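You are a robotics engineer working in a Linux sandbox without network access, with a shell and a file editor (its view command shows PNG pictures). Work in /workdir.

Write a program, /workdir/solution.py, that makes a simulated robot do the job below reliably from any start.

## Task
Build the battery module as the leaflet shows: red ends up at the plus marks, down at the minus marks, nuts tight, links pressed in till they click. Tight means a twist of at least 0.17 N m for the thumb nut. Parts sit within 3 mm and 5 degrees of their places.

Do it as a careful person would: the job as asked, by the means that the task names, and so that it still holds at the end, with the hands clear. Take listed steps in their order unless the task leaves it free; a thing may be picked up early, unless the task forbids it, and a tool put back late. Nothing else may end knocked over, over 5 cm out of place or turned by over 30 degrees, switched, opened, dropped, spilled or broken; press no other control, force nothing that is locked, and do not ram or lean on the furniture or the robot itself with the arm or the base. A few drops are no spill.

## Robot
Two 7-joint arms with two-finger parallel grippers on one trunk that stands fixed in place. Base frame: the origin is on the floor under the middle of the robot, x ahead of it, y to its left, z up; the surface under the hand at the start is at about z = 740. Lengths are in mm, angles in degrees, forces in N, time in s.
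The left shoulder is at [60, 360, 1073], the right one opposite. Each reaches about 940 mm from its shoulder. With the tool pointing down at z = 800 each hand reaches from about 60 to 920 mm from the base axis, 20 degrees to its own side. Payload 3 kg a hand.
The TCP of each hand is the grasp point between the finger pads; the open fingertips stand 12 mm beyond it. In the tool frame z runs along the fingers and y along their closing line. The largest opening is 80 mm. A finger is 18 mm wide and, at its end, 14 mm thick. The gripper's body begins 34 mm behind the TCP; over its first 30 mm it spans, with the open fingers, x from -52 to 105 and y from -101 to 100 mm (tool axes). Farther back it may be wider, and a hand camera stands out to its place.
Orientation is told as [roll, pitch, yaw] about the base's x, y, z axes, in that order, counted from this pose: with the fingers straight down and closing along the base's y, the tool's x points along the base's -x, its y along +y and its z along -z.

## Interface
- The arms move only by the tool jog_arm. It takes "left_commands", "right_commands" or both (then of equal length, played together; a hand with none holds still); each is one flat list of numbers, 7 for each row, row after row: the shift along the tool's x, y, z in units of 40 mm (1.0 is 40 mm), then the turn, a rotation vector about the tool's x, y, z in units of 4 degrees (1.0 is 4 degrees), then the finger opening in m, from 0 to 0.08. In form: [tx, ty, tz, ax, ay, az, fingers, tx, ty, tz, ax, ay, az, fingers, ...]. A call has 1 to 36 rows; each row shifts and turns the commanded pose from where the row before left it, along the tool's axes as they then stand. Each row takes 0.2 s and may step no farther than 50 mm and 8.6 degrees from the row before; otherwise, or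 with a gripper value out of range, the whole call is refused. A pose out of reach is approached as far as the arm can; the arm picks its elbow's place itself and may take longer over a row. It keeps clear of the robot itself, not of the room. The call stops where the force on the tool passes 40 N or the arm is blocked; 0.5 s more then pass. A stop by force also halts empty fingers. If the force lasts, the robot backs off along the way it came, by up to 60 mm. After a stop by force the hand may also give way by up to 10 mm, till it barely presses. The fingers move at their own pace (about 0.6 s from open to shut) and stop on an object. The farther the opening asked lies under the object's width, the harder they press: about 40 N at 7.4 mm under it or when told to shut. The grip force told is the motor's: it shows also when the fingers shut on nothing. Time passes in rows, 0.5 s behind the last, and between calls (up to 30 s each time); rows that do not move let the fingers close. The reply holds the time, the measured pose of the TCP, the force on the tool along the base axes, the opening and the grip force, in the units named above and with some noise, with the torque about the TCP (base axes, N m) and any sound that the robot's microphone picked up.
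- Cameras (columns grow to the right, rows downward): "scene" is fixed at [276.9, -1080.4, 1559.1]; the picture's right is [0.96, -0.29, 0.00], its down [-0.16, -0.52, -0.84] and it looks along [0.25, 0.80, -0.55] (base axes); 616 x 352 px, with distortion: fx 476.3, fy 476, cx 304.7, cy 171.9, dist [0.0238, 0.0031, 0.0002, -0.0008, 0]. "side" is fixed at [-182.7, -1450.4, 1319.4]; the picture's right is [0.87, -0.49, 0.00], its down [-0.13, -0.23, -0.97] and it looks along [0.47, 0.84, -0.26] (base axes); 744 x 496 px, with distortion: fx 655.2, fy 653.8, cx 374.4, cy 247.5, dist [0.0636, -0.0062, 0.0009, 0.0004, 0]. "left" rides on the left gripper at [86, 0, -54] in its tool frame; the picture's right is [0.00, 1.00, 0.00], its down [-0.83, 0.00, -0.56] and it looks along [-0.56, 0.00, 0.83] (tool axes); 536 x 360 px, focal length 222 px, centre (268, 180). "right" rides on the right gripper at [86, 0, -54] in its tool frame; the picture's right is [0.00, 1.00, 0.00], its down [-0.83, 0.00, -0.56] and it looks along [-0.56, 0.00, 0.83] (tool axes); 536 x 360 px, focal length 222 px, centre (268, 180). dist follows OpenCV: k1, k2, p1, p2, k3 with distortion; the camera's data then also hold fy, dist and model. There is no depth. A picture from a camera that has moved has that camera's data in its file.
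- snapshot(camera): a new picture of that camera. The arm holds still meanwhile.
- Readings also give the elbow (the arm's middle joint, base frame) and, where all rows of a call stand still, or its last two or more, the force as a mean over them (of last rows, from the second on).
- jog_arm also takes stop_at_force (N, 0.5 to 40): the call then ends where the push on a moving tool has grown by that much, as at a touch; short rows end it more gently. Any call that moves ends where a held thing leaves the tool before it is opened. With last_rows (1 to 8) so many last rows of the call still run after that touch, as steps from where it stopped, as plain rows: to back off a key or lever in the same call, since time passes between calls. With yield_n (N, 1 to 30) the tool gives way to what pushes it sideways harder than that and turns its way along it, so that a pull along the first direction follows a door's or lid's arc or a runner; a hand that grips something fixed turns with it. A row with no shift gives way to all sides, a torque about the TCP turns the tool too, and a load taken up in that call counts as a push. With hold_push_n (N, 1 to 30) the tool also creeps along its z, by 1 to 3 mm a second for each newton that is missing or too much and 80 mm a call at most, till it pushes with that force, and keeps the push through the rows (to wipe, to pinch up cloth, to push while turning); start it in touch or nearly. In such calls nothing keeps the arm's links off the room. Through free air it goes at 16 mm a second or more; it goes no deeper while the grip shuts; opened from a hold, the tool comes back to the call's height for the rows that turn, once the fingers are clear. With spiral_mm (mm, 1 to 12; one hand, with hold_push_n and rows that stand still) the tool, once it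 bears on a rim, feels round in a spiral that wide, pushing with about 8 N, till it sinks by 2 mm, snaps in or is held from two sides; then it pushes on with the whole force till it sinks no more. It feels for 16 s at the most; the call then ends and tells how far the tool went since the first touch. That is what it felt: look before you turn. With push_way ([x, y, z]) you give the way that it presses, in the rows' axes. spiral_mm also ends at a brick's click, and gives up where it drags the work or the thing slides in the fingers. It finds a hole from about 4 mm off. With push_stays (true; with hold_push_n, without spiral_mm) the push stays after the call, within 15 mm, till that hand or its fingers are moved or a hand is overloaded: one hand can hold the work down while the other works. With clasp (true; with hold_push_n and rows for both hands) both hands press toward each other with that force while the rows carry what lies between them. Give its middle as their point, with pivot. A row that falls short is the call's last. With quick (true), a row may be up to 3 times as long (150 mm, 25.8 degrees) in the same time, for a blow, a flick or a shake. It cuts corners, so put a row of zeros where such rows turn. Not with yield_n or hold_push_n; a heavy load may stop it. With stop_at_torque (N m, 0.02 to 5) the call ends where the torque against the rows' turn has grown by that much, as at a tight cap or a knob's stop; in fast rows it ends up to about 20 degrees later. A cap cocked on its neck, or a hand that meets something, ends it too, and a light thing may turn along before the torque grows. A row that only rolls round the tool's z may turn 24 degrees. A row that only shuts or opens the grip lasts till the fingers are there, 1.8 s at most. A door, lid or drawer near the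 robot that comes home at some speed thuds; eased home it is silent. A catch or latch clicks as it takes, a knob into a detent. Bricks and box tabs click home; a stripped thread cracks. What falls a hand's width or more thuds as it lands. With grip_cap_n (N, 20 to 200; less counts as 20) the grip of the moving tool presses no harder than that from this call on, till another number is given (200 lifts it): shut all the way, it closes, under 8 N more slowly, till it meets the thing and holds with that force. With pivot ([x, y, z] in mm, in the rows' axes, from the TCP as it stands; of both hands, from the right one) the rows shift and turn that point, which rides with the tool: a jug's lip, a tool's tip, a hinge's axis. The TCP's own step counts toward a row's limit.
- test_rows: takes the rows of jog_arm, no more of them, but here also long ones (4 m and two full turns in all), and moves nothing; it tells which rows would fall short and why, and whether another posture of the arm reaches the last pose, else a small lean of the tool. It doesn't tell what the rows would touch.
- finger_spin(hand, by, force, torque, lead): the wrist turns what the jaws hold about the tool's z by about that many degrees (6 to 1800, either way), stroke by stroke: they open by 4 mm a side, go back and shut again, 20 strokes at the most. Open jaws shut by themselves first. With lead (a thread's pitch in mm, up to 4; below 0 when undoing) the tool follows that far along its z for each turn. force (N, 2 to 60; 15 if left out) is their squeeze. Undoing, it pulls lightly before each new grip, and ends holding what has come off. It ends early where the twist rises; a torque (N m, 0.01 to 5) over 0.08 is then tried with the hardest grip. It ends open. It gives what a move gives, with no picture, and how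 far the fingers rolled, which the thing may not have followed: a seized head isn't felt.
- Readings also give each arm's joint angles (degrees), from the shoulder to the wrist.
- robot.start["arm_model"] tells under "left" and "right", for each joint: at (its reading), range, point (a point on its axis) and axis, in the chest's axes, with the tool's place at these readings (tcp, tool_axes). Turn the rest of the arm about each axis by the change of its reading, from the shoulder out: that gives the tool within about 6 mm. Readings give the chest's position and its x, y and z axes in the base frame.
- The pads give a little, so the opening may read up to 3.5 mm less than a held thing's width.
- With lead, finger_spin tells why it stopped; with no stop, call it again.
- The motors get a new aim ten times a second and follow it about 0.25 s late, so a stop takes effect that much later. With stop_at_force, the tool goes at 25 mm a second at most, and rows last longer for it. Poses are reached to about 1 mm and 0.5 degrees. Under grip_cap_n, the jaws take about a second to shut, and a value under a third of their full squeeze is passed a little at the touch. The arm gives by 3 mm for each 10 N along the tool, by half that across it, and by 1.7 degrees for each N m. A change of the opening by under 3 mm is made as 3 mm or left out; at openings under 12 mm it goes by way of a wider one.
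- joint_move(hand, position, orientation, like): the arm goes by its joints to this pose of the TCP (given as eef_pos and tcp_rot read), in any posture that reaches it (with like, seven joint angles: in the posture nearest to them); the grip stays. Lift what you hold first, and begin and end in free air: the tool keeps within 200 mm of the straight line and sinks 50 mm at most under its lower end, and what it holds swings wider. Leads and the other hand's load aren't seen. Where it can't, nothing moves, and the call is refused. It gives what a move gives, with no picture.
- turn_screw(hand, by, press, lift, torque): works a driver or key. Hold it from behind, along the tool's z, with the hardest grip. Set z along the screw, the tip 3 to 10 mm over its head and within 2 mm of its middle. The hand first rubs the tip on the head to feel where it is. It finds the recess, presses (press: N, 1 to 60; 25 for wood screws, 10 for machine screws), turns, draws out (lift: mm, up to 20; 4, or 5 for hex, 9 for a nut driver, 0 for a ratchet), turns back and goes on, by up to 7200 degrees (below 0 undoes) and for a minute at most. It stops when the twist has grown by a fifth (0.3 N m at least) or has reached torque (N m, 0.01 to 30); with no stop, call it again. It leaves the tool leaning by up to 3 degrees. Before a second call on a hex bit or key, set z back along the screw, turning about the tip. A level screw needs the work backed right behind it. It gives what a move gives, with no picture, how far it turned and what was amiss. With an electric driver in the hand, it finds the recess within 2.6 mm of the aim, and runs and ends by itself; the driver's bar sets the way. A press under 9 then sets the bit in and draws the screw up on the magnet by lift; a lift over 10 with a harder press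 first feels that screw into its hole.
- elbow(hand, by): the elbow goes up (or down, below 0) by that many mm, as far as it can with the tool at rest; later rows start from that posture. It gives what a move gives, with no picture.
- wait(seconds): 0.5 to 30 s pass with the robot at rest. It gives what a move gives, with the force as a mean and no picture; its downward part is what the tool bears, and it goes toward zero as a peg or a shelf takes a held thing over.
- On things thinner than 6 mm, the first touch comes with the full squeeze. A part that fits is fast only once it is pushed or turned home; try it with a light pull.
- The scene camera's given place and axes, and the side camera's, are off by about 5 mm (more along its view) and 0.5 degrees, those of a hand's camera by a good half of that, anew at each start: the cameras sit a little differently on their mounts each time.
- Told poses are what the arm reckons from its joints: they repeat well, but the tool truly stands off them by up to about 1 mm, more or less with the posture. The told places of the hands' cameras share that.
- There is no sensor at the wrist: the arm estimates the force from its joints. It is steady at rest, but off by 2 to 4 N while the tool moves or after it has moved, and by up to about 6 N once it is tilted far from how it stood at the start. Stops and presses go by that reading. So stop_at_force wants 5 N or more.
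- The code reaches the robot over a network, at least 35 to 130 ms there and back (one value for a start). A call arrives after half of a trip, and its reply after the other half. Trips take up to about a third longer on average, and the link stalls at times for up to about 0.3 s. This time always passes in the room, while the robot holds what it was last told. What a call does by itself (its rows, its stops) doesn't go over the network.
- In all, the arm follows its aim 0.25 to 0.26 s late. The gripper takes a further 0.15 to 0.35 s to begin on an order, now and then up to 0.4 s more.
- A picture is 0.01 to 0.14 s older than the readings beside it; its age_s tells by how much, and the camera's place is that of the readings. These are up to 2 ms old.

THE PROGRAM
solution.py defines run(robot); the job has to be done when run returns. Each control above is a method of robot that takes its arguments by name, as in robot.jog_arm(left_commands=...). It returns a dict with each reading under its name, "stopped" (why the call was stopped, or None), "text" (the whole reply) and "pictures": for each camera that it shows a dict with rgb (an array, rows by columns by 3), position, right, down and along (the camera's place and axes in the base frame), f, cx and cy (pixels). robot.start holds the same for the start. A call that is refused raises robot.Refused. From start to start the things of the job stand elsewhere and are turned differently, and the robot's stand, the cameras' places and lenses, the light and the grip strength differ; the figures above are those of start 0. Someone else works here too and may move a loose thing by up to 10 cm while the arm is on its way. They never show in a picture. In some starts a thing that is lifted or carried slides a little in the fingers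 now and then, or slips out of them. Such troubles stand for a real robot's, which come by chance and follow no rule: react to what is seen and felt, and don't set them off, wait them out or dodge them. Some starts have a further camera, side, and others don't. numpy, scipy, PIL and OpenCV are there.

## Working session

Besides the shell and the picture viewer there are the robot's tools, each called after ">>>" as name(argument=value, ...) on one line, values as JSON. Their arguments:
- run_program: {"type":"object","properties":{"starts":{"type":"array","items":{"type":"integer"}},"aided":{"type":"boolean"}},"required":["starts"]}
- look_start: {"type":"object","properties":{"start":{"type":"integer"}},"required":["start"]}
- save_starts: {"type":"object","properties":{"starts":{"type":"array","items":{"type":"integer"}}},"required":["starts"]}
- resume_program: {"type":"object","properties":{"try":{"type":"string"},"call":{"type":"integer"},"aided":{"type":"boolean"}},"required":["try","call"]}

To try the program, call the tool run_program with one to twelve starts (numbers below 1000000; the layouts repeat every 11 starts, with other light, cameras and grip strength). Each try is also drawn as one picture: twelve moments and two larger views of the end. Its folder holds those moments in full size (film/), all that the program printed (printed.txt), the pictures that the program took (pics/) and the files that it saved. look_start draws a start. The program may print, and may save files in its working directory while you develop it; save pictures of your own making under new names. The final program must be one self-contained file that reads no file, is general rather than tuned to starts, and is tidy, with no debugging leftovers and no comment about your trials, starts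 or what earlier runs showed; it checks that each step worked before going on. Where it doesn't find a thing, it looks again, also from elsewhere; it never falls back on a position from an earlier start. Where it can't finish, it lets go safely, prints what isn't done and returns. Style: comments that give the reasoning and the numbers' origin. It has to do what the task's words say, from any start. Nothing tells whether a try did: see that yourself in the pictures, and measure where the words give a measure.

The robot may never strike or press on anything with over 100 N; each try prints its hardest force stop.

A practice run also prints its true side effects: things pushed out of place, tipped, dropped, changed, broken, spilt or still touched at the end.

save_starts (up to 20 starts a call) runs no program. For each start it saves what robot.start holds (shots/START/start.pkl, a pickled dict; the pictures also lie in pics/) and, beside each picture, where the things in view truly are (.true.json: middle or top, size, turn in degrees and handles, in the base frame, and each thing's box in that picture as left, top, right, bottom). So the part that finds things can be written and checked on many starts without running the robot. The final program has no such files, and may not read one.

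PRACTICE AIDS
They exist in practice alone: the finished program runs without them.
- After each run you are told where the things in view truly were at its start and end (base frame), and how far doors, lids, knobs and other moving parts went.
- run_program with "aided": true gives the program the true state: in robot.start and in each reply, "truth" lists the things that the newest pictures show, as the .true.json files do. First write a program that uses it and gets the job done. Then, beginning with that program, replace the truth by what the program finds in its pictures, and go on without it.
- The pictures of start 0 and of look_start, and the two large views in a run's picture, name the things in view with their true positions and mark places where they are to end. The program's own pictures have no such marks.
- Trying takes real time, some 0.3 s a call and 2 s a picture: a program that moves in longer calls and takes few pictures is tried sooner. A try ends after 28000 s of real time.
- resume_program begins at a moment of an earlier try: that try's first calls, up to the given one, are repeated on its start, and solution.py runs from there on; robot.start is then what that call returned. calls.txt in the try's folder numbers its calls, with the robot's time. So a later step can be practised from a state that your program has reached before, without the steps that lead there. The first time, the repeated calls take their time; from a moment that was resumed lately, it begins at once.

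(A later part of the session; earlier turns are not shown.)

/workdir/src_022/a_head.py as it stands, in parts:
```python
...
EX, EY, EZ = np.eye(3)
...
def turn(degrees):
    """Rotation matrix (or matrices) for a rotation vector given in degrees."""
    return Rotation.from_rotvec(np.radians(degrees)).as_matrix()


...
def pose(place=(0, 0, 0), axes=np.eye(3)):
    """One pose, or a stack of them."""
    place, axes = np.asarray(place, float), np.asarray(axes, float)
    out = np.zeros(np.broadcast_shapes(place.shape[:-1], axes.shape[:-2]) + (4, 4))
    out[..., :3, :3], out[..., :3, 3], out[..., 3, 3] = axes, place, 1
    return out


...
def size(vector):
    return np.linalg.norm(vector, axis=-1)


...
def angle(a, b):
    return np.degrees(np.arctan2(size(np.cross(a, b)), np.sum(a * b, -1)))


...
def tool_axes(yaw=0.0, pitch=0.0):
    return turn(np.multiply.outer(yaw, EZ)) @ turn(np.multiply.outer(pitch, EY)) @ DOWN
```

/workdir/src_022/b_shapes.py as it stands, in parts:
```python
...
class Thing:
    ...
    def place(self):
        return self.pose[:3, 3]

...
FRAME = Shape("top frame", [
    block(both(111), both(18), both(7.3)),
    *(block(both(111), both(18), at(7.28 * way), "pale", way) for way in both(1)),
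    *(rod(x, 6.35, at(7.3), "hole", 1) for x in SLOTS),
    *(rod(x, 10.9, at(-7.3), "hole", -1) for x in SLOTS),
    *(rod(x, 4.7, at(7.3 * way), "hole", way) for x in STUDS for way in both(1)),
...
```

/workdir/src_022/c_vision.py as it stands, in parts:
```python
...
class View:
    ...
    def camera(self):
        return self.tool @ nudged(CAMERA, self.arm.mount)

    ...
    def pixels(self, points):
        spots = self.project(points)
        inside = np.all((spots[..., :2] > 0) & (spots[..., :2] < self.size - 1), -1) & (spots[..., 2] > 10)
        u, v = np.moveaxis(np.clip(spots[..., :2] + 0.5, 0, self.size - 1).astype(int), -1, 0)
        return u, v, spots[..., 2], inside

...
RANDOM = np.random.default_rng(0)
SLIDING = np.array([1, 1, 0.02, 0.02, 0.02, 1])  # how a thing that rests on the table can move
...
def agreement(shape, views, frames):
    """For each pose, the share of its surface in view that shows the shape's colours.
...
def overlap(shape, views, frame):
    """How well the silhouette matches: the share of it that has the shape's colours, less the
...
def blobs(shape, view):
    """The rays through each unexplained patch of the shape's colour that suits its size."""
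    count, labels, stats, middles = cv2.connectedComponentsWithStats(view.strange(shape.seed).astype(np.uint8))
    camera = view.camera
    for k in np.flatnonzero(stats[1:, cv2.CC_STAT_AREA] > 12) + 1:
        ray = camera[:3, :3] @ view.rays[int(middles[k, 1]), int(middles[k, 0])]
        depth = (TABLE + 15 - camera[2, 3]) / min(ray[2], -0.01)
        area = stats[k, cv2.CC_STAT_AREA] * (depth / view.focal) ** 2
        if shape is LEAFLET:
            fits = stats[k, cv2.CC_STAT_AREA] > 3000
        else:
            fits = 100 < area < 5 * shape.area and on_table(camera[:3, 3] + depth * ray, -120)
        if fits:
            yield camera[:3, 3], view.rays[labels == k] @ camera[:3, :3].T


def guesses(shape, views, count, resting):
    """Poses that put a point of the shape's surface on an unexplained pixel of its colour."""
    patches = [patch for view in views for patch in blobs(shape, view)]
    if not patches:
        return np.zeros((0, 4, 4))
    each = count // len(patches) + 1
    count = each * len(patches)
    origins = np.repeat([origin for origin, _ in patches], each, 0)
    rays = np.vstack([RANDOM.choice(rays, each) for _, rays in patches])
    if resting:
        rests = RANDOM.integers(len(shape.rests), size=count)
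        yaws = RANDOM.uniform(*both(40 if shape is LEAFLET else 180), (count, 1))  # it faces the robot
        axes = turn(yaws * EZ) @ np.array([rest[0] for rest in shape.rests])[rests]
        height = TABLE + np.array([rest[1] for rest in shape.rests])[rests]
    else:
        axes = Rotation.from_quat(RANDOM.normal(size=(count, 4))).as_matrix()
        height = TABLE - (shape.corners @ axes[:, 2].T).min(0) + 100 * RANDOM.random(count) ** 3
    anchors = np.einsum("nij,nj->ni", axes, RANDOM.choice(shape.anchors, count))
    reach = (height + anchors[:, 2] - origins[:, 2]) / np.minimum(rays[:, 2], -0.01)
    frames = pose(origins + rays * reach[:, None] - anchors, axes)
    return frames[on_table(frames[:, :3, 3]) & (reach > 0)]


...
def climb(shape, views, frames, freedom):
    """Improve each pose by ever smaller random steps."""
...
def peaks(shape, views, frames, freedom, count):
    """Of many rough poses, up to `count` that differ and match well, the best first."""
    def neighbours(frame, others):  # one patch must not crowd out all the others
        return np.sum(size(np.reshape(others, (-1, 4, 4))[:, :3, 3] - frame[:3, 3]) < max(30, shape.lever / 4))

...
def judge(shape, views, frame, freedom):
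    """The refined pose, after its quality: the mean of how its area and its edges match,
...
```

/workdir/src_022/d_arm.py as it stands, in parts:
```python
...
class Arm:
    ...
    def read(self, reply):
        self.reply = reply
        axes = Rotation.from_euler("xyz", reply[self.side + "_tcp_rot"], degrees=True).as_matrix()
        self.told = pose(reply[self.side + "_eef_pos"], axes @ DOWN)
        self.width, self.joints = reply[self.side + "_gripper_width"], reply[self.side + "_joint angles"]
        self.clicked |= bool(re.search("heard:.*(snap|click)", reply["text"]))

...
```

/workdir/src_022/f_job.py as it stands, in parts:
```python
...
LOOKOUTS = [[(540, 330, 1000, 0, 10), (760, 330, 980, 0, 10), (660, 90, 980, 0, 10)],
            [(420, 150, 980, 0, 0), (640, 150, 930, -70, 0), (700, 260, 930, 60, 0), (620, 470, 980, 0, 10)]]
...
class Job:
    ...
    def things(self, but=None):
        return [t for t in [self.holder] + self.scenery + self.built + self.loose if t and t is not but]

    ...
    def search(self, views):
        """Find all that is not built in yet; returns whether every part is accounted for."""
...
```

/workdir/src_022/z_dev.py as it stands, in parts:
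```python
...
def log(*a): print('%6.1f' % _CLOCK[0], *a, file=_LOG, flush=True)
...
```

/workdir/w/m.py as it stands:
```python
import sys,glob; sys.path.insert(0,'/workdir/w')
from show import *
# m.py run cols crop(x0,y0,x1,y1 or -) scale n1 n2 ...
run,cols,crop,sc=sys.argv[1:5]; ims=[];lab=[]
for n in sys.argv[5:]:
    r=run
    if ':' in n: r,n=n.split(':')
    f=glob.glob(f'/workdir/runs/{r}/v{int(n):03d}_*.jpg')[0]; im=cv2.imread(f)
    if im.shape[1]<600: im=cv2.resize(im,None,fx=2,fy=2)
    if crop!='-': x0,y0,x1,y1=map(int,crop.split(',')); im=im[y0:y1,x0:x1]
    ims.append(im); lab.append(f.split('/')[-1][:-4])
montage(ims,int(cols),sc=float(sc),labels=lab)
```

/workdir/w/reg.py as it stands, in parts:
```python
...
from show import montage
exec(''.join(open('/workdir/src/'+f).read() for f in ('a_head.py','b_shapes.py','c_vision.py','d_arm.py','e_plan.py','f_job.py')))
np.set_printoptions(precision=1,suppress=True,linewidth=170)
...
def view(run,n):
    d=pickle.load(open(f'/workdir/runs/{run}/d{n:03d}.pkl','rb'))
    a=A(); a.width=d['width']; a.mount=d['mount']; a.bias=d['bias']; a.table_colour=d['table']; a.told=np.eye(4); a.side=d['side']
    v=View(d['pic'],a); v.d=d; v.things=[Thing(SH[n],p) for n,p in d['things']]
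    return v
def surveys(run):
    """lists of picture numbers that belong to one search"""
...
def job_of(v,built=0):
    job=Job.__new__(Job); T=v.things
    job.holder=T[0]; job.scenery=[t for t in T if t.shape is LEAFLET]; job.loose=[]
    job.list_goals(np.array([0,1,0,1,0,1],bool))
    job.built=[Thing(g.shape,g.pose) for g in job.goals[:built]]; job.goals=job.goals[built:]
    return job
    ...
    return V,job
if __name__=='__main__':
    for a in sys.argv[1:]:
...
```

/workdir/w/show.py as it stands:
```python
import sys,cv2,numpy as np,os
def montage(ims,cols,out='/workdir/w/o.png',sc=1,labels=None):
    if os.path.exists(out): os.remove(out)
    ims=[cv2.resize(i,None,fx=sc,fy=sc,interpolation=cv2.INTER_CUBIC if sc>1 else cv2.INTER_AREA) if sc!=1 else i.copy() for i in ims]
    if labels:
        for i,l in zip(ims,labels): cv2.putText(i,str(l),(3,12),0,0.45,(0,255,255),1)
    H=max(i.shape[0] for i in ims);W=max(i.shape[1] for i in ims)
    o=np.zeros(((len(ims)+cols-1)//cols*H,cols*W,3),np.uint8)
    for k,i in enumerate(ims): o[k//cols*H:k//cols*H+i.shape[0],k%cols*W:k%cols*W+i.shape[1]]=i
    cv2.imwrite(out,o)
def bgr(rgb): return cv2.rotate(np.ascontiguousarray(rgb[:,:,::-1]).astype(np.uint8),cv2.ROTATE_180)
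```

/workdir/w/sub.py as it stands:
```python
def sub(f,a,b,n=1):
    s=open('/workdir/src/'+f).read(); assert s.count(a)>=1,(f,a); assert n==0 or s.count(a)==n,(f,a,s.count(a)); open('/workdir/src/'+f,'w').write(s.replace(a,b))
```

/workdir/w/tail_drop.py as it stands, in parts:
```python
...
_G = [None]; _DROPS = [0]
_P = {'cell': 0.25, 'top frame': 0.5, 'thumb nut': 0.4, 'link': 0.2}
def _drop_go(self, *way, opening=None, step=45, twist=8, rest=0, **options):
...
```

View /workdir/w/o.png

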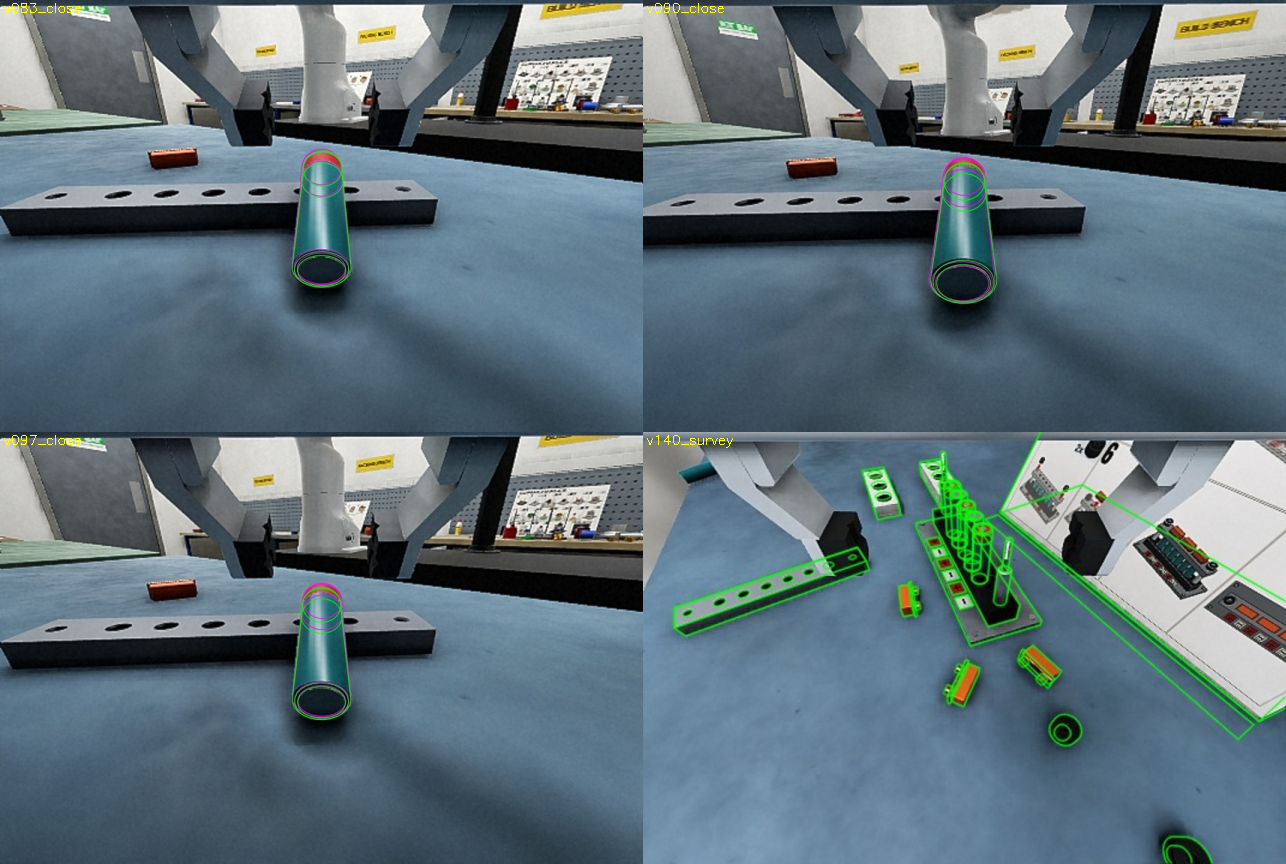

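```bash
cd /workdir && cat > w/travel.py <<'EOF'
import re,glob,sys,numpy as np
for f in sorted(sum([glob.glob(f'/workdir/runs/{r}_start*/log.txt') for r in sys.argv[1:]],[])):
    L=open(f).read().split('\n'); before=[]
    num=lambda s:np.array([float(x) for x in re.search(r'\[([^\]]*)\]',s).group(1).split()])
    i=0; prev=[]; pend=None; cur=None
    for l in L:
        if 'DROPPED' in l: pend=(l.split('DROPPED ')[1].split(' [')[0],num(l),'test')
        elif 'left the tool' in l and ' go ' in l: pend=['?',num(l),'slip']
        elif 'TROUBLE' in l and 'slipped' in l and pend: pend[0]=l.split('the ')[1].split(' slipped')[0]
        if '  found holder' in l: cur=[]; H=num(l)
        if '  found ' in l and cur is not None: cur.append((l.split('found ')[1].split(' [')[0],num(l),float(l.split('tilt ')[1].split()[0])))
        elif cur and 'MARK' in l:
            if pend:
                new=[c for c in cur if c[0]==pend[0] and all(np.linalg.norm(c[1]-p[1])>6 for p in prev) and not(abs(c[1][0]-H[0])<3 and c[1][2]>785)]
                if pend[0]=='cell': print(f.split('/')[-2],pend[2],'at',(pend[1]-H).round(),'->',[((c[1]-H).round().tolist(),round(c[2]),'d=%.0f'%np.linalg.norm((c[1]-pend[1])[:2])) for c in new])
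            prev=cur; cur=None; pend=None
EOF
python3 w/travel.py 018 022 023
```

```text
018_start11 slip at [ 61. 147. 180.] -> [([101.0, 119.0, 10.0], 90, 'd=49'), ([24.0, 194.0, 41.0], 166, 'd=60')]
018_start14 slip at [-102.  104.  168.] -> []
018_start18 slip at [ 99. 144. 179.] -> [([103.0, 137.0, 35.0], 0, 'd=8')]
018_start18 slip at [ 28. 270. 200.] -> [([-30.0, 205.0, 10.0], 90, 'd=87')]
022_start25 slip at [-102.  104.  199.] -> [([-59.0, 129.0, 11.0], 90, 'd=50')]
022_start25 slip at [ 30. 193. 202.] -> [([-44.0, 170.0, 10.0], 90, 'd=77')]
022_start29 slip at [-81. 192. 179.] -> []
023_start34 test at [ 14. 117. 200.] -> [([117.0, 152.0, 10.0], 90, 'd=109')]
023_start34 test at [-12. 406. 120.] -> [([6.0, 378.0, 35.0], 180, 'd=33')]
023_start35 test at [-31.  70. 180.] -> []
023_start36 test at [-90.  98. 200.] -> [([-169.0, -19.0, 11.0], 90, 'd=141')]
023_start36 test at [  5.  64. 199.] -> [([-33.0, 242.0, 10.0], 90, 'd=182')]
023_start37 test at [ -1.  66. 140.] -> [([-8.0, -12.0, 42.0], 92, 'd=78')]
023_start37 test at [-115.  -14.  120.] -> [([-69.0, 27.0, 11.0], 90, 'd=62')]
023_start37 test at [-84. -11. 120.] -> [([-173.0, 61.0, 10.0], 90, 'd=114')]
023_start37 test at [-167.   14.  120.] -> [([-177.0, -10.0, 21.0], 71, 'd=26')]
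023_start38 test at [ -7. 126. 200.] -> [([-64.0, 126.0, 10.0], 90, 'd=56')]
023_start38 slip at [-210.  241.  181.] -> [([-165.0, 239.0, 11.0], 90, 'd=45')]
023_start38 test at [-168.  222.   82.] -> [([-196.0, 211.0, 10.0], 89, 'd=30')]
023_start38 test at [-226.  169.   76.] -> [([-202.0, 140.0, 10.0], 90, 'd=38')]
023_start38 test at [-216.  160.   71.] -> [([-189.0, 115.0, 11.0], 90, 'd=53')]
023_start38 test at [-201.  141.   72.] -> [([-193.0, 124.0, 10.0], 90, 'd=19')]
023_start38 test at [  1. -14. 180.] -> [([-167.0, 21.0, 20.0], 73, 'd=172')]
023_start39 test at [-145.  -24.  120.] -> [([-143.0, 5.0, 10.0], 90, 'd=30')]
023_start39 test at [-149.   47.  121.] -> [([-176.0, 1.0, 10.0], 90, 'd=52')]
023_start39 slip at [-160.   22.  121.] -> [([-222.0, 1.0, 15.0], 89, 'd=65')]
023_start39 test at [-230.   28.   79.] -> [([-223.0, 50.0, 10.0], 90, 'd=24')]
023_start39 test at [-134.   38.  119.] -> [([-184.0, 21.0, 10.0], 90, 'd=52')]
023_start39 test at [ 31. 277. 198.] -> [([130.0, 289.0, 10.0], 90, 'd=100')]
023_start40 test at [-76.  41. 179.] -> [([-91.0, 27.0, 11.0], 90, 'd=21')]
023_start40 test at [ 23. 160. 200.] -> [([167.0, 249.0, 10.0], 90, 'd=169')]
023_start40 slip at [-32. 102. 200.] -> [([-37.0, 236.0, 10.0], 90, 'd=134')]
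023_start40 test at [-23. 362.  89.] -> [([28.0, 365.0, 11.0], 90, 'd=51')]
023_start40 test at [ -7. 406. 104.] -> [([44.0, 392.0, 10.0], 90, 'd=52')]
023_start41 test at [ -1.  65. 140.] -> []
023_start41 slip at [ 29. 192. 202.] -> [([167.0, 123.0, 11.0], 90, 'd=154')]
023_start42 test at [ 41.  29. 199.] -> [([82.0, 16.0, 11.0], 90, 'd=43')]
023_start42 slip at [-16. 414.  86.] -> [([37.0, 327.0, 10.0], 90, 'd=102')]
023_start42 test at [ -6.  66. 200.] -> [([-118.0, 158.0, 10.0], 90, 'd=145'), ([-10.0, 401.0, 35.0], 0, 'd=335')]
023_start42 test at [-199.  294.  120.] -> [([-213.0, 238.0, 11.0], 90, 'd=58')]
023_start43 test at [-32.  70. 179.] -> [([-90.0, 25.0, 10.0], 90, 'd=74')]
023_start43 test at [ -0. -11. 180.] -> [([-128.0, 27.0, 10.0], 90, 'd=133')]
023_start43 test at [ 14.  78. 199.] -> [([165.0, 122.0, 10.0], 90, 'd=158')]
023_start47 slip at [130. 382. 179.] -> [([110.0, 324.0, 10.0], 90, 'd=62')]
023_start47 test at [ 81. 290. 160.] -> [([101.0, 316.0, 10.0], 90, 'd=33')]
023_start47 slip at [-212. -300.   66.] -> [([-199.0, -251.0, 11.0], 90, 'd=50')]
023_start47 test at [-195. -262.   63.] -> [([-192.0, -261.0, 11.0], 89, 'd=2')]
023_start47 test at [  0.  38. 141.] -> []
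```

```bash
cd /workdir && grep -B14 "TROUBLE the top frame is not" runs/023_start40/log.txt | grep -v cand | cut -c1-170; grep "close#" runs/023_start40/log.txt | awk '$5<0.6 || ($4=="q" && $5<0.6) || ($5=="q" && $6<0.6)' | cut -c1-150; grep -B9 "TROUBLE the right arm" runs/023_start42/log.txt | cut -c1-190; grep -B6 "TROUBLE no sure" runs/023_start47/log.txt | cut -c1-170; echo; cat runs/02[23]_start*/log.txt | grep "close#" | sed 's/top frame/frame/; s/thumb nut/nut/' | awk '{print $3,$5}' | sort -k1,1 -k2,2n | awk '{a[$1]=a[$1]" "$2; n[$1]++} END{for(k in a) print k,n[k],substr(a[k],1,130)}'
```

```text
 187.3 TROUBLE the top frame is not where it was
 187.3   close#18 top frame q 0.41 [701.3 -91.1 747.9] tilt 0.1 yaw -89.9 moved [  5.2 -10.4   1.5]
 954.3   close#105 cell q 0.47 [637.8 207.8 750.5] tilt 90.0 yaw -0.2 moved [ 0.8 -0.6  0. ]
1357.4   close#168 cell q 0.52 [837.  149.8 750.5] tilt 90.0 yaw -14.1 moved [ 0.  -0.7  0.1]
1201.1   move right link pick [ 595.7 -109.2  756.1] lean 15 yaw 60 open 32.0 -> table [511.2  -6.  756. ] lean 15 yaw 150
1207.2     TEXT elbow right hand out of reach, approached as far as the arm can: row 1
1207.2     elbow right [12.9, 29.8, 12.5, 89.0, -2.0, 70.9, 24.9] [277.2, -292.2, 1306.9] [ 0.2 -0.   0.5  0.1  0.   0.1]
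1209.7     go r [ 596.1 -108.8  860.7] [  0. -15.  60.] miss [ 0.4  0.4  0.7  0.1 -0.   0.1] w 80.0 F [-0.  2.  3.] j [-3, 18, -38]   
1210.9     go r [ 596.5 -109.8  800.8] [ -0. -15.  60.] miss [ 0.8 -0.6 -0.4 -0.2 -0.1 -0.1] w 32.0 F [-0.  0.  2.] j [-6, 12, -36]   
1210.9   close#90 link q 0.84 [602.3 -98.1 747.6] tilt 93.0 yaw 61.1 moved [-0.3  0.1 -0.1]
1212.1     go r [ 595.9 -108.3  801.4] [ -0. -15.  61.] miss [ 0.4  1.   0.3 -0.2 -0.2 -0.1] w 32.0 F [-0.  0.  3.] j [-6, 12, -37]   
1213.7     go r [ 595.5 -109.5  775.9] [  0. -15.  61.] miss [-0.  -0.2 -0.2 -0.   0.4 -0. ] w 32.0 F [0. 1. 3.] j [-7, 10, -37] {'stop_at_force': 10}  
1215.4     go r [ 595.5 -110.2  759. ] [ -0. -15.  61.] miss [-0.  -0.9  2.9  0.2 -0.2 -0.1] w 32.0 F [-0.  1.  3.] j [-8, 8, -36] {'stop_at_force': 10} stopped in row 4 (right hand): the fo
1215.4 TROUBLE the right arm did not get through: stopped in row 4 (right hand): the force on the tool changed by as much as was asked; the commanded pose now lies on the row's line, as far 
 293.3     elbow left [13.1, 29.9, 12.4, 89.3, -2.3, 70.5, 25.6] [277.0, 291.0, 1307.0] [ 0.3  0.4 -0.4  0.  -0.   0.1]
 297.4     go l [889.2 338.3 839.8] [  -0.   24. -128.] miss [ 0.3 -0.4 -0.2  0.2  0.2  0. ] w 80.0 F [-2.  0.  0.] j [-40, 54, -104]   
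 298.9     go l [888.9 339.1 801.7] [   0.   24. -127.] miss [ 0.   0.4 -0.2 -0.2 -0.2  0.1] w 36.8 F [ 1.  0. -2.] j [-40, 52, -103]   
 298.9   close#31 cell q 0.00 [871.2 315.7 750.5] tilt 90.0 yaw -37.6 moved [ 0.  0. -0.]
 298.9      cand cell 0.82 (array([980.3, 343.3, 750.3]), 90) True
 298.9   refound#32 cell q 0.00 [980.3 343.3 750.3] tilt 90.2 yaw -109.3 moved [109.1  27.6  -0.2]
 298.9 TROUBLE no sure grasp is found for the cell

nut 47  0.65 0.76 0.86 0.86 0.89 0.89 0.89 0.89 0.89 0.90 0.90 0.90 0.90 0.90 0.90 0.90 0.91 0.91 0.91 0.91 0.91 0.91 0.91 0.91 0.92 0.92
cell 223  0.00 0.41 0.42 0.44 0.47 0.47 0.48 0.49 0.51 0.52 0.64 0.65 0.68 0.69 0.69 0.70 0.71 0.72 0.72 0.73 0.73 0.73 0.73 0.73 0.74 0.74
link 176  0.00 0.18 0.53 0.54 0.56 0.70 0.70 0.74 0.75 0.75 0.76 0.76 0.77 0.77 0.78 0.79 0.79 0.79 0.79 0.79 0.79 0.80 0.80 0.80 0.80 0.80
frame 23  0.15 0.41 0.60 0.83 0.84 0.84 0.84 0.85 0.86 0.89 0.92 0.93 0.93 0.93 0.93 0.94 0.95 0.95 0.95 0.95 0.95 0.96 0.96
```

```bash
cd /workdir && sed -n '/TROUBLE the link slipped/,/TROUBLE the top frame/p' runs/023_start40/log.txt | grep "top frame" | cut -c1-150; python3 w/m.py 023_start40 4 - 0.45 12 13 14 15 16 17 18
```

```text
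 150.1      cand top frame 0.31 (array([994.5,  41.2, 746.7]), 180) True
 150.1      cand top frame 0.48 (array([695.6, -90.3, 746.9]), 0) True
 150.1      cand top frame 0.31 (array([991.9,  42.2, 747.3]), 180) True
 150.1      cand top frame 0.47 (array([ 696. , -107.1,  746.4]), 0) True
 150.1      cand top frame 0.31 (array([991.3,  42.7, 747.9]), 180) True
 150.1      cand top frame 0.5 (array([696.1, -80.7, 746.4]), 0) True
 150.1      cand top frame 0.46 (array([695.8, -79.8, 746.7]), 1) True
 150.1      cand top frame 0.31 (array([991.9,  42. , 747.2]), 180) True
 150.1      cand top frame 0.31 (array([992.7,  41.5, 746.7]), 180) True
 150.1      cand top frame 0.32 (array([1008.9,   21.4,  747.4]), 180) True
 150.1      cand top frame 0.33 (array([997.3,  33.3, 747.3]), 180) False
 150.1      cand top frame 0.48 (array([695.6, -91.8, 746.6]), 0) False
 150.1      cand top frame 0.48 (array([696.1, -80.5, 746.4]), 1) False
 150.1      cand top frame 0.49 (array([ 696.3, -111.1,  746.5]), 0) True
 150.1      cand top frame 0.5 (array([696.1, -87.3, 746.5]), 0) True
 150.1      cand top frame 0.31 (array([992.5,  41.8, 747. ]), 180) True
 150.1      cand top frame 0.32 (array([1007.5,   22.4,  748.1]), 180) True
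 150.1      cand top frame 0.31 (array([991.3,  31.9, 746.7]), 180) True
 150.1      cand top frame 0.31 (array([1000. ,   35.8,  747.4]), 180) True
 150.1      cand top frame 0.3 (array([994.9,  41.7, 747.7]), 180) True
 150.1   found top frame [696.1 -80.7 746.4] tilt 0.4 yaw -89.7
 150.1   move right top frame pick [ 725.8 -116.6  767.2] lean 6 yaw 210 open 80 -> table [ 766.1 -185.7  767.2] lean 6 yaw 210
 187.3   close#18 top frame q 0.41 [701.3 -91.1 747.9] tilt 0.1 yaw -89.9 moved [  5.2 -10.4   1.5]
 187.3      cand top frame 0.42 (array([ 700.7, -120.4,  747.1]), 180) True
 187.3      cand top frame 0.41 (array([ 701.1, -110.7,  747.4]), 180) True
 187.3      cand top frame 0.43 (array([701.2, -99.6, 747.7]), 180) True
 187.3      cand top frame 0.41 (array([ 700.6, -113.3,  747. ]), 180) True
 187.3      cand top frame 0.44 (array([701.2, -90.7, 747.5]), 180) True
 187.3      cand top frame 0.44 (array([700.5, -94.5, 747. ]), 180) True
 187.3      cand top frame 0.44 (array([701. , -99.5, 747.3]), 180) True
 187.3      cand top frame 0.43 (array([701.1, -96.5, 747.7]), 180) True
 187.3      cand top frame 0.4 (array([ 700.6, -137.4,  746.8]), 180) True
 187.3      cand top frame 0.42 (array([700.7, -94.7, 746.9]), 180) True
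 187.3      cand top frame 0.38 (array([ 700.8, -111.8,  747.2]), 0) True
 187.3      cand top frame 0.41 (array([ 701. , -112.1,  747.3]), 180) True
 187.3      cand top frame 0.43 (array([700.9, -99.8, 747.2]), 180) True
 187.3      cand top frame 0.4 (array([701. , -85.3, 747.4]), 180) True
 187.3      cand top frame 0.43 (array([701. , -99.6, 747.5]), 180) False
 187.3      cand top frame 0.43 (array([700.7, -99.7, 747. ]), 180) False
 187.3      cand top frame 0.42 (array([700.7, -94.8, 747.1]), 179) False
 187.3      cand top frame 0.41 (array([ 700.6, -112.9,  746.9]), 180) False
 187.3      cand top frame 0.19 (array([803.8, -87.6, 746.8]), 180) False
 187.3      cand top frame 0.43 (array([700.9, -99.8, 747.3]), 180) True
 187.3      cand top frame 0.41 (array([ 700.9, -112.6,  747.1]), 180) True
 187.3      cand top frame 0.4 (array([ 701. , -112.6,  747.5]), 180) True
 187.3      cand top frame 0.41 (array([701.2, -91.6, 747.6]), 1) True
 187.3      cand top frame 0.39 (array([ 701. , -147.7,  747.4]), 180) True
 187.3      cand top frame 0.42 (array([ 700.9, -116.1,  747.4]), 180) True
 187.3      cand top frame 0.41 (array([ 701.2, -110.4,  747.7]), 180) False
 187.3      cand top frame 0.35 (array([700.6, -73.5, 746.7]), 0) False
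 187.3      cand top frame 0.41 (array([ 700.8, -112.4,  747.1]), 180) False
 187.3      cand top frame 0.42 (array([ 700.6, -112.5,  746.8]), 180) False
 187.3 TROUBLE the top frame is not where it was
```

View /workdir/w/o.png

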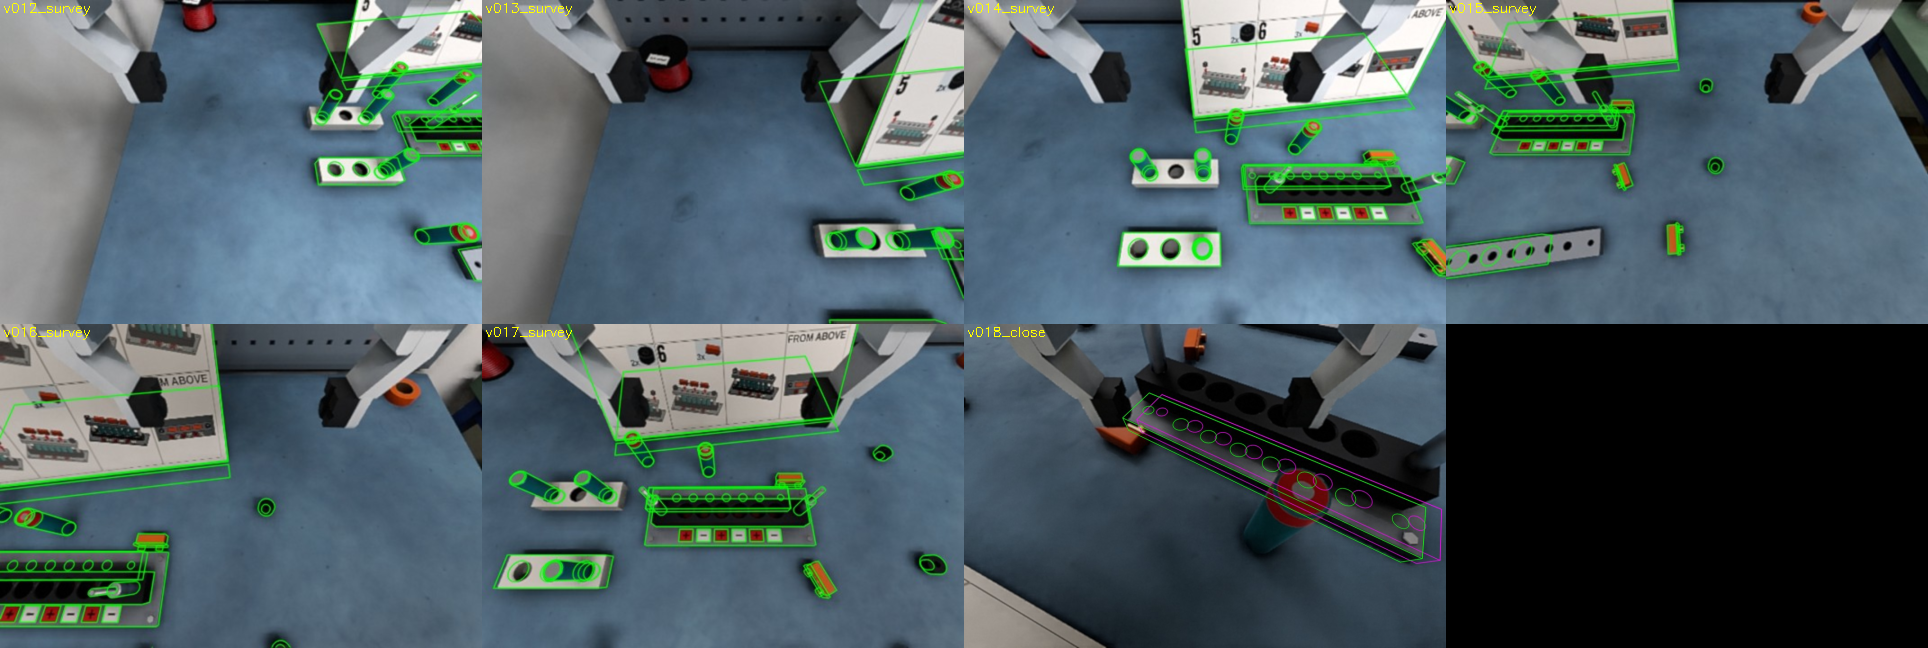

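```bash
cd /workdir && cat > w/cov.py <<'EOF'
exec(open('/workdir/w/reg.py').read().split("if __name__")[0])
v=view('023_start40',12); v.arm.mount=np.zeros(6); v.arm.bias=np.zeros(3); v.opening=80
xs,ys=np.arange(1100,240,-10),np.arange(700,-701,-10)
P=np.array([[[x,y,750.] for y in ys] for x in xs])
def cover(L):
    n=np.zeros(P.shape[:2])
    for sign in (1,-1):
        for x,y,z,yaw,pitch in L:
            v.told=pose([x,y*sign,z],tool_axes(yaw*sign,pitch)); v.cover([])
            u,w,d,ins=v.pixels(P); far=size(P-v.camera[:3,3])
            n+=ins&(v.depth[w,u]>d)&(d<520)&(u>8)&(u<528)&(w>8)&(w<352)
    return n
def show(n):
    im=np.array([[0,0,255],[0,165,255],[0,255,255],[0,220,0],[0,140,0]],np.uint8)[np.clip(n,0,4).astype(int)]
    im=cv2.resize(im,None,fx=4,fy=4,interpolation=0)
    for x in range(300,1100,100): cv2.line(im,(0,(1100-x)*4//10),(600,(1100-x)*4//10),(0,0,0)); cv2.putText(im,str(x),(0,(1100-x)*4//10),0,.4,(0,0,0))
    for y in range(-600,700,200): cv2.line(im,((700-y)*4//10,0),((700-y)*4//10,400),(0,0,0)); cv2.putText(im,str(y),((700-y)*4//10,12),0,.4,(0,0,0))
    return im
A=[(470,330,1000,0,25),(560,200,1000,0,10),(760,330,980,0,10),(660,90,980,0,10)]
B=[(420,120,980,0,20),(640,150,930,-70,0),(700,260,930,60,0),(620,470,980,0,10)]
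ims=[show(cover(L)) for L in (LOOKOUTS[0],LOOKOUTS[0]+LOOKOUTS[1],A,A+B)]
cv2.imwrite('/workdir/w/o.png',np.vstack([np.hstack(ims[:2]),np.hstack(ims[2:])]))
EOF
python3 w/cov.py
```

```text
(no output)
```

View /workdir/w/o.png

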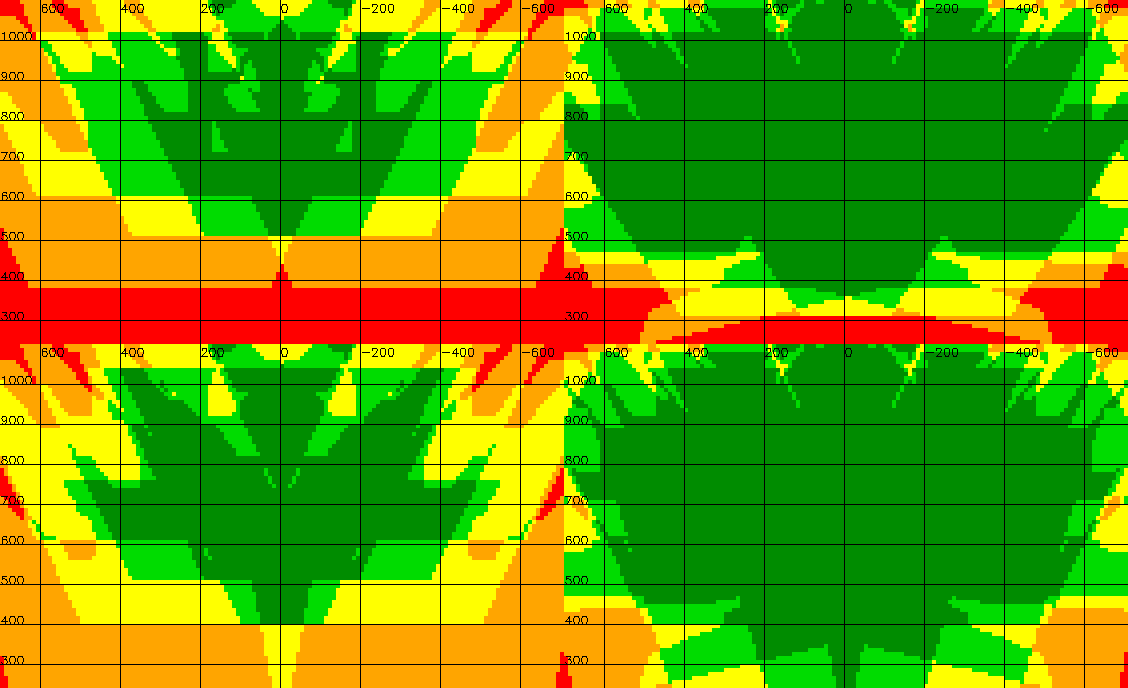

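```bash
cd /workdir && export OMP_NUM_THREADS=1 OPENBLAS_NUM_THREADS=1 && cat > w/t5.py <<'EOF'
exec(open('/workdir/w/reg.py').read().split("if __name__")[0])
V=[view('023_start40',n) for n in range(12,18)]
job=job_of(V[0])
for v in V: v.cover(job.things())
for v in V:
    print([(len(r), (o+r.mean(0)*(755-o[2])/r.mean(0)[2]).round()) for o,r in blobs(FRAME,v)])
T=pose([463,-93,747.3],turn(-83*EZ))
print(agreement(FRAME,V,T[None]),overlap(FRAME,V,T),judge(FRAME,V,T,SLIDING)[0])
fr=guesses(FRAME,V,3000,True); a=agreement(FRAME,V,fr); o=np.argsort(-a)
print([(fr[k][:3,3].round().tolist(),round(a[k],2)) for k in o[:12]])
near=size(fr[:,:2,3]-[463,-93])<60; print(near.sum(), a[near].max())
for q,f in peaks(FRAME,V,fr,SLIDING,8): print(round(q,2),f[:3,3].round(),angle(f[:3,2],EZ).round(),agreement(FRAME,V,f[None]))
EOF
python3 w/t5.py
```

```text
[(518, array([454.,  10., 755.])), (95, array([496.,  -3., 755.])), (2440, array([587., 143., 755.])), (43, array([616.,  42., 755.])), (1666, array([692., 140., 755.])), (141, array([711., -67., 755.])), (131, array([ 744., -121.,  755.])), (84, array([756.,  38., 755.])), (77, array([ 807., -141.,  755.]))]
[(371, array([613., 141., 755.])), (3285, array([699., 139., 755.])), (60, array([798., -17., 755.])), (322, array([1032.,    2.,  755.]))]
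[(4254, array([589., 137., 755.])), (147, array([688., -23., 755.])), (2479, array([696., 135., 755.])), (280, array([ 690., -257.,  755.])), (95, array([ 734., -205.,  755.])), (150, array([730.,  95., 755.])), (151, array([729., 201., 755.])), (92, array([785., -96., 755.]))]
[(5008, array([463., -96., 755.])), (66, array([ 464., -314.,  755.])), (369, array([591.,  66., 755.])), (63, array([ 594., -210.,  755.])), (983, array([700.,  91., 755.])), (73, array([ 702., -174.,  755.])), (30, array([821., 127., 755.]))]
[(438, array([ 665., -156.,  755.])), (113, array([763.,  -6., 755.]))]
[(104, array([ 579., -227.,  755.])), (3754, array([588., 139., 755.])), (206, array([695.,  27., 755.])), (2513, array([696., 132., 755.])), (242, array([ 695., -230.,  755.])), (81, array([ 736., -204.,  755.])), (142, array([729., 247., 755.])), (81, array([784., -58., 755.]))]
[0.7] 0.7295687829304156 0.7781150551101889
[([1002.0, 24.0, 747.0], np.float64(0.62)), ([459.0, -67.0, 747.0], np.float64(0.56)), ([937.0, 93.0, 851.0], np.float64(0.53)), ([703.0, 115.0, 747.0], np.float64(0.52)), ([1019.0, 27.0, 747.0], np.float64(0.52)), ([949.0, 97.0, 851.0], np.float64(0.5)), ([945.0, 94.0, 851.0], np.float64(0.5)), ([697.0, 54.0, 747.0], np.float64(0.49)), ([905.0, 106.0, 747.0], np.float64(0.48)), ([1010.0, 7.0, 747.0], np.float64(0.47)), ([943.0, 82.0, 851.0], np.float64(0.46)), ([690.0, 15.0, 747.0], np.float64(0.46))]
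48 0.5648067711297198
0.74 [463. -91. 747.] 0.0 [0.7]
0.64 [694. -86. 748.] 180.0 [0.7]
0.56 [998.  38. 747.] 180.0 [0.7]
0.42 [1003.   21.  747.] 0.0 [0.6]
0.28 [697.   1. 747.] 180.0 [0.6]
0.22 [697.  30. 747.] 0.0 [0.6]
0.16 [699.  53. 747.] 0.0 [0.6]
0.16 [698.  80. 748.] 0.0 [0.6]
```

```bash
cd /workdir && export OMP_NUM_THREADS=1 OPENBLAS_NUM_THREADS=1 && cat > w/t6.py <<'EOF'
exec(open('/workdir/w/reg.py').read().split("if __name__")[0])
# how often does one round of guesses + peaks propose the true frame?
cases=[('023_start40',range(12,18),[463,-93])]+[('022_start%d'%s,None,None) for s in range(22,33)]
for run,ns,xy in cases:
    V=[view(run,n) for n in (ns or surveys(run)[0][2:8])]
    xy=xy or [t.place[:2] for t in V[0].things if t.shape is FRAME][0]
    job=job_of(V[0])
    for v in V: v.cover(job.things())
    hits=0; t=time.time()
    for k in range(8):
        hits+=any(size(f[:2,3]-xy)<30 and q>0.4 for q,f in peaks(FRAME,V,guesses(FRAME,V,3000,True),SLIDING,8))
    print(run,hits,'%.1fs'%((time.time()-t)/8),flush=True)
EOF
python3 w/t6.py
```

```text
023_start40 4 1.0s
022_start22 1 1.0s
022_start23 7 1.0s
022_start24 3 1.0s
022_start25 8 1.0s
022_start26 7 1.0s
022_start27 8 1.0s
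022_start28 8 1.0s
022_start29 3 1.0s
022_start30 8 1.1s
022_start31 7 1.0s
022_start32 5 1.1s
```

```bash
cd /workdir && export OMP_NUM_THREADS=1 OPENBLAS_NUM_THREADS=1 && python3 - <<'EOF'
import sys; sys.path.insert(0,'w')
from sub import sub
sub('c_vision.py','''    """The rays through each unexplained patch of the shape's colour that suits its size."""''',
'''    """For each unexplained patch of the shape's colour that suits its size: the camera's place,
    the rays through the patch, and a weight, which is full from half the shape's area on."""''')
sub('c_vision.py','''            yield camera[:3, 3], view.rays[labels == k] @ camera[:3, :3].T
''','''            yield camera[:3, 3], view.rays[labels == k] @ camera[:3, :3].T, min(area / shape.area, 0.5)
''')
sub('c_vision.py','''    each = count // len(patches) + 1
    count = each * len(patches)
    origins = np.repeat([origin for origin, _ in patches], each, 0)
    rays = np.vstack([RANDOM.choice(rays, each) for _, rays in patches])
    if resting:
        rests = RANDOM.integers(len(shape.rests), size=count)
''','''    origins, bundles, weights = zip(*patches)
    shares = RANDOM.multinomial(count, np.array(weights) / sum(weights))
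    origins = np.repeat(origins, shares, 0)
    rays = np.vstack([RANDOM.choice(bundle, share) for bundle, share in zip(bundles, shares)])
    if resting:
        odds = np.exp([-rarity / 0.03 for _, _, rarity in shape.rests])
        rests = RANDOM.choice(len(odds), count, p=odds / odds.sum())
''')
EOF
python3 w/t6.py
```

```text
023_start40 4 1.1s
022_start22 4 1.0s
022_start23 7 1.0s
022_start24 7 1.0s
022_start25 8 1.0s
022_start26 8 1.0s
022_start27 8 1.0s
022_start28 8 1.0s
022_start29 3 1.1s
022_start30 8 1.1s
022_start31 8 1.1s
022_start32 8 1.1s
```

```bash
cd /workdir && export OMP_NUM_THREADS=1 OPENBLAS_NUM_THREADS=1 && cat > w/t7.py <<'EOF'
exec(open('/workdir/w/reg.py').read().split("if __name__")[0])
cases=[('023_start40',range(12,18),[463,-93])]+[('022_start%d'%s,None,None) for s in (22,29)]
for run,ns,xy in cases:
    V=[view(run,n) for n in (ns or surveys(run)[0][2:8])]
    xy=xy or [t.place[:2] for t in V[0].things if t.shape is FRAME][0]
    job=job_of(V[0])
    for v in V: v.cover(job.things())
    print(run,xy)
    for k in range(4):
        fr=guesses(FRAME,V,3000,True); a=agreement(FRAME,V,fr); o=np.argsort(-a); d=size(fr[:,:2,3]-xy)
        ranks=[i for i,j in enumerate(o) if d[j]<80][:4]
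        f2,s2=climb(FRAME,V,fr[o[ranks]].copy(),SLIDING)
        print('  near',(d<80).sum(),'ranks',ranks,a[o[ranks]].round(2).tolist(),'32nd',a[o[32]].round(2),'climbed',s2.round(2).tolist(),size(f2[:,:2,3]-xy).round(),'junk',climb(FRAME,V,fr[o[:32]].copy(),SLIDING)[1][:16].round(2).tolist())
EOF
python3 w/t7.py
```

```text
023_start40 [463, -93]
  near 143 ranks [66, 109, 192, 304] [0.43, 0.41, 0.38, 0.36] 32nd 0.45 climbed [0.61, 0.56, 0.55, 0.49] [29. 34. 34. 48.] junk [0.68, 0.67, 0.67, 0.65, 0.63, 0.62, 0.62, 0.62, 0.61, 0.61, 0.6, 0.6, 0.6, 0.59, 0.59, 0.59]
  near 151 ranks [43, 54, 78, 88] [0.45, 0.44, 0.43, 0.42] 32nd 0.47 climbed [0.71, 0.62, 0.47, 0.47] [ 2. 29. 51. 30.] junk [0.68, 0.68, 0.66, 0.63, 0.62, 0.62, 0.62, 0.62, 0.62, 0.61, 0.61, 0.61, 0.61, 0.6, 0.6, 0.6]
  near 137 ranks [3, 5, 95, 115] [0.56, 0.55, 0.41, 0.4] 32nd 0.47 climbed [0.72, 0.71, 0.61, 0.46] [ 2.  2. 25. 49.] junk [0.67, 0.66, 0.65, 0.63, 0.62, 0.62, 0.62, 0.62, 0.62, 0.61, 0.61, 0.61, 0.6, 0.6, 0.6, 0.6]
  near 166 ranks [16, 39, 56, 60] [0.49, 0.46, 0.44, 0.44] 32nd 0.47 climbed [0.71, 0.55, 0.53, 0.49] [ 2. 55. 57. 70.] junk [0.74, 0.67, 0.67, 0.63, 0.62, 0.62, 0.62, 0.62, 0.62, 0.61, 0.61, 0.61, 0.61, 0.6, 0.6, 0.6]
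022_start22 [534.4 -28.5]
  near 251 ranks [15, 22, 227, 299] [0.62, 0.61, 0.55, 0.53] 32nd 0.6 climbed [0.74, 0.7, 0.65, 0.63] [27. 53. 33. 85.] junk [0.71, 0.71, 0.71, 0.71, 0.71, 0.7, 0.7, 0.7, 0.7, 0.7, 0.69, 0.69, 0.69, 0.67, 0.67, 0.67]
  near 278 ranks [77, 215, 233, 351] [0.58, 0.56, 0.55, 0.52] 32nd 0.6 climbed [0.84, 0.66, 0.65, 0.61] [ 1. 78. 20. 46.] junk [0.71, 0.71, 0.71, 0.71, 0.7, 0.7, 0.7, 0.7, 0.7, 0.69, 0.69, 0.69, 0.68, 0.68, 0.68, 0.68]
  near 246 ranks [128, 138, 503, 515] [0.57, 0.57, 0.48, 0.48] 32nd 0.6 climbed [0.75, 0.74, 0.7, 0.66] [26. 26. 52. 59.] junk [0.72, 0.72, 0.71, 0.71, 0.71, 0.71, 0.71, 0.7, 0.7, 0.7, 0.7, 0.7, 0.7, 0.69, 0.69, 0.69]
  near 265 ranks [9, 163, 234, 361] [0.64, 0.57, 0.55, 0.52] 32nd 0.61 climbed [0.84, 0.84, 0.84, 0.73] [ 1.  0.  1. 33.] junk [0.84, 0.72, 0.72, 0.72, 0.71, 0.71, 0.71, 0.71, 0.7, 0.7, 0.7, 0.7, 0.7, 0.7, 0.7, 0.7]
022_start29 [462.8 -93.1]
  near 145 ranks [16, 19, 21, 37] [0.49, 0.49, 0.49, 0.47] 32nd 0.48 climbed [0.62, 0.61, 0.6, 0.58] [27. 26. 32.  6.] junk [0.73, 0.72, 0.72, 0.62, 0.62, 0.61, 0.6, 0.6, 0.6, 0.6, 0.6, 0.6, 0.59, 0.59, 0.59, 0.59]
  near 139 ranks [6, 47, 58, 70] [0.54, 0.46, 0.45, 0.44] 32nd 0.48 climbed [0.73, 0.55, 0.55, 0.45] [ 0. 33. 20. 67.] junk [0.73, 0.69, 0.69, 0.65, 0.62, 0.62, 0.62, 0.61, 0.61, 0.61, 0.61, 0.61, 0.6, 0.6, 0.6, 0.6]
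  near 140 ranks [2, 4, 8, 18] [0.56, 0.55, 0.53, 0.5] 32nd 0.46 climbed [0.72, 0.61, 0.59, 0.57] [ 1. 32.  6. 19.] junk [0.73, 0.73, 0.66, 0.65, 0.62, 0.61, 0.61, 0.61, 0.6, 0.6, 0.6, 0.6, 0.6, 0.59, 0.59, 0.59]
  near 140 ranks [63, 120, 158, 179] [0.45, 0.41, 0.4, 0.39] 32nd 0.46 climbed [0.72, 0.71, 0.62, 0.61] [ 1.  1. 26. 27.] junk [0.72, 0.66, 0.65, 0.65, 0.65, 0.61, 0.61, 0.61, 0.6, 0.6, 0.6, 0.59, 0.59, 0.59, 0.59, 0.59]
```

```bash
cd /workdir && export OMP_NUM_THREADS=1 OPENBLAS_NUM_THREADS=1 && python3 - <<'EOF'
import sys; sys.path.insert(0,'w')
from sub import sub
sub('c_vision.py','< max(30, shape.lever / 4))','< np.clip(shape.lever, 30, 100))')
EOF
python3 w/t6.py
```

```text
023_start40 5 1.1s
022_start22 7 1.0s
022_start23 7 1.0s
022_start24 8 1.0s
022_start25 8 1.1s
022_start26 8 1.1s
022_start27 8 1.1s
022_start28 8 1.0s
022_start29 8 1.1s
022_start30 8 1.1s
022_start31 8 1.1s
022_start32 8 1.1s
```

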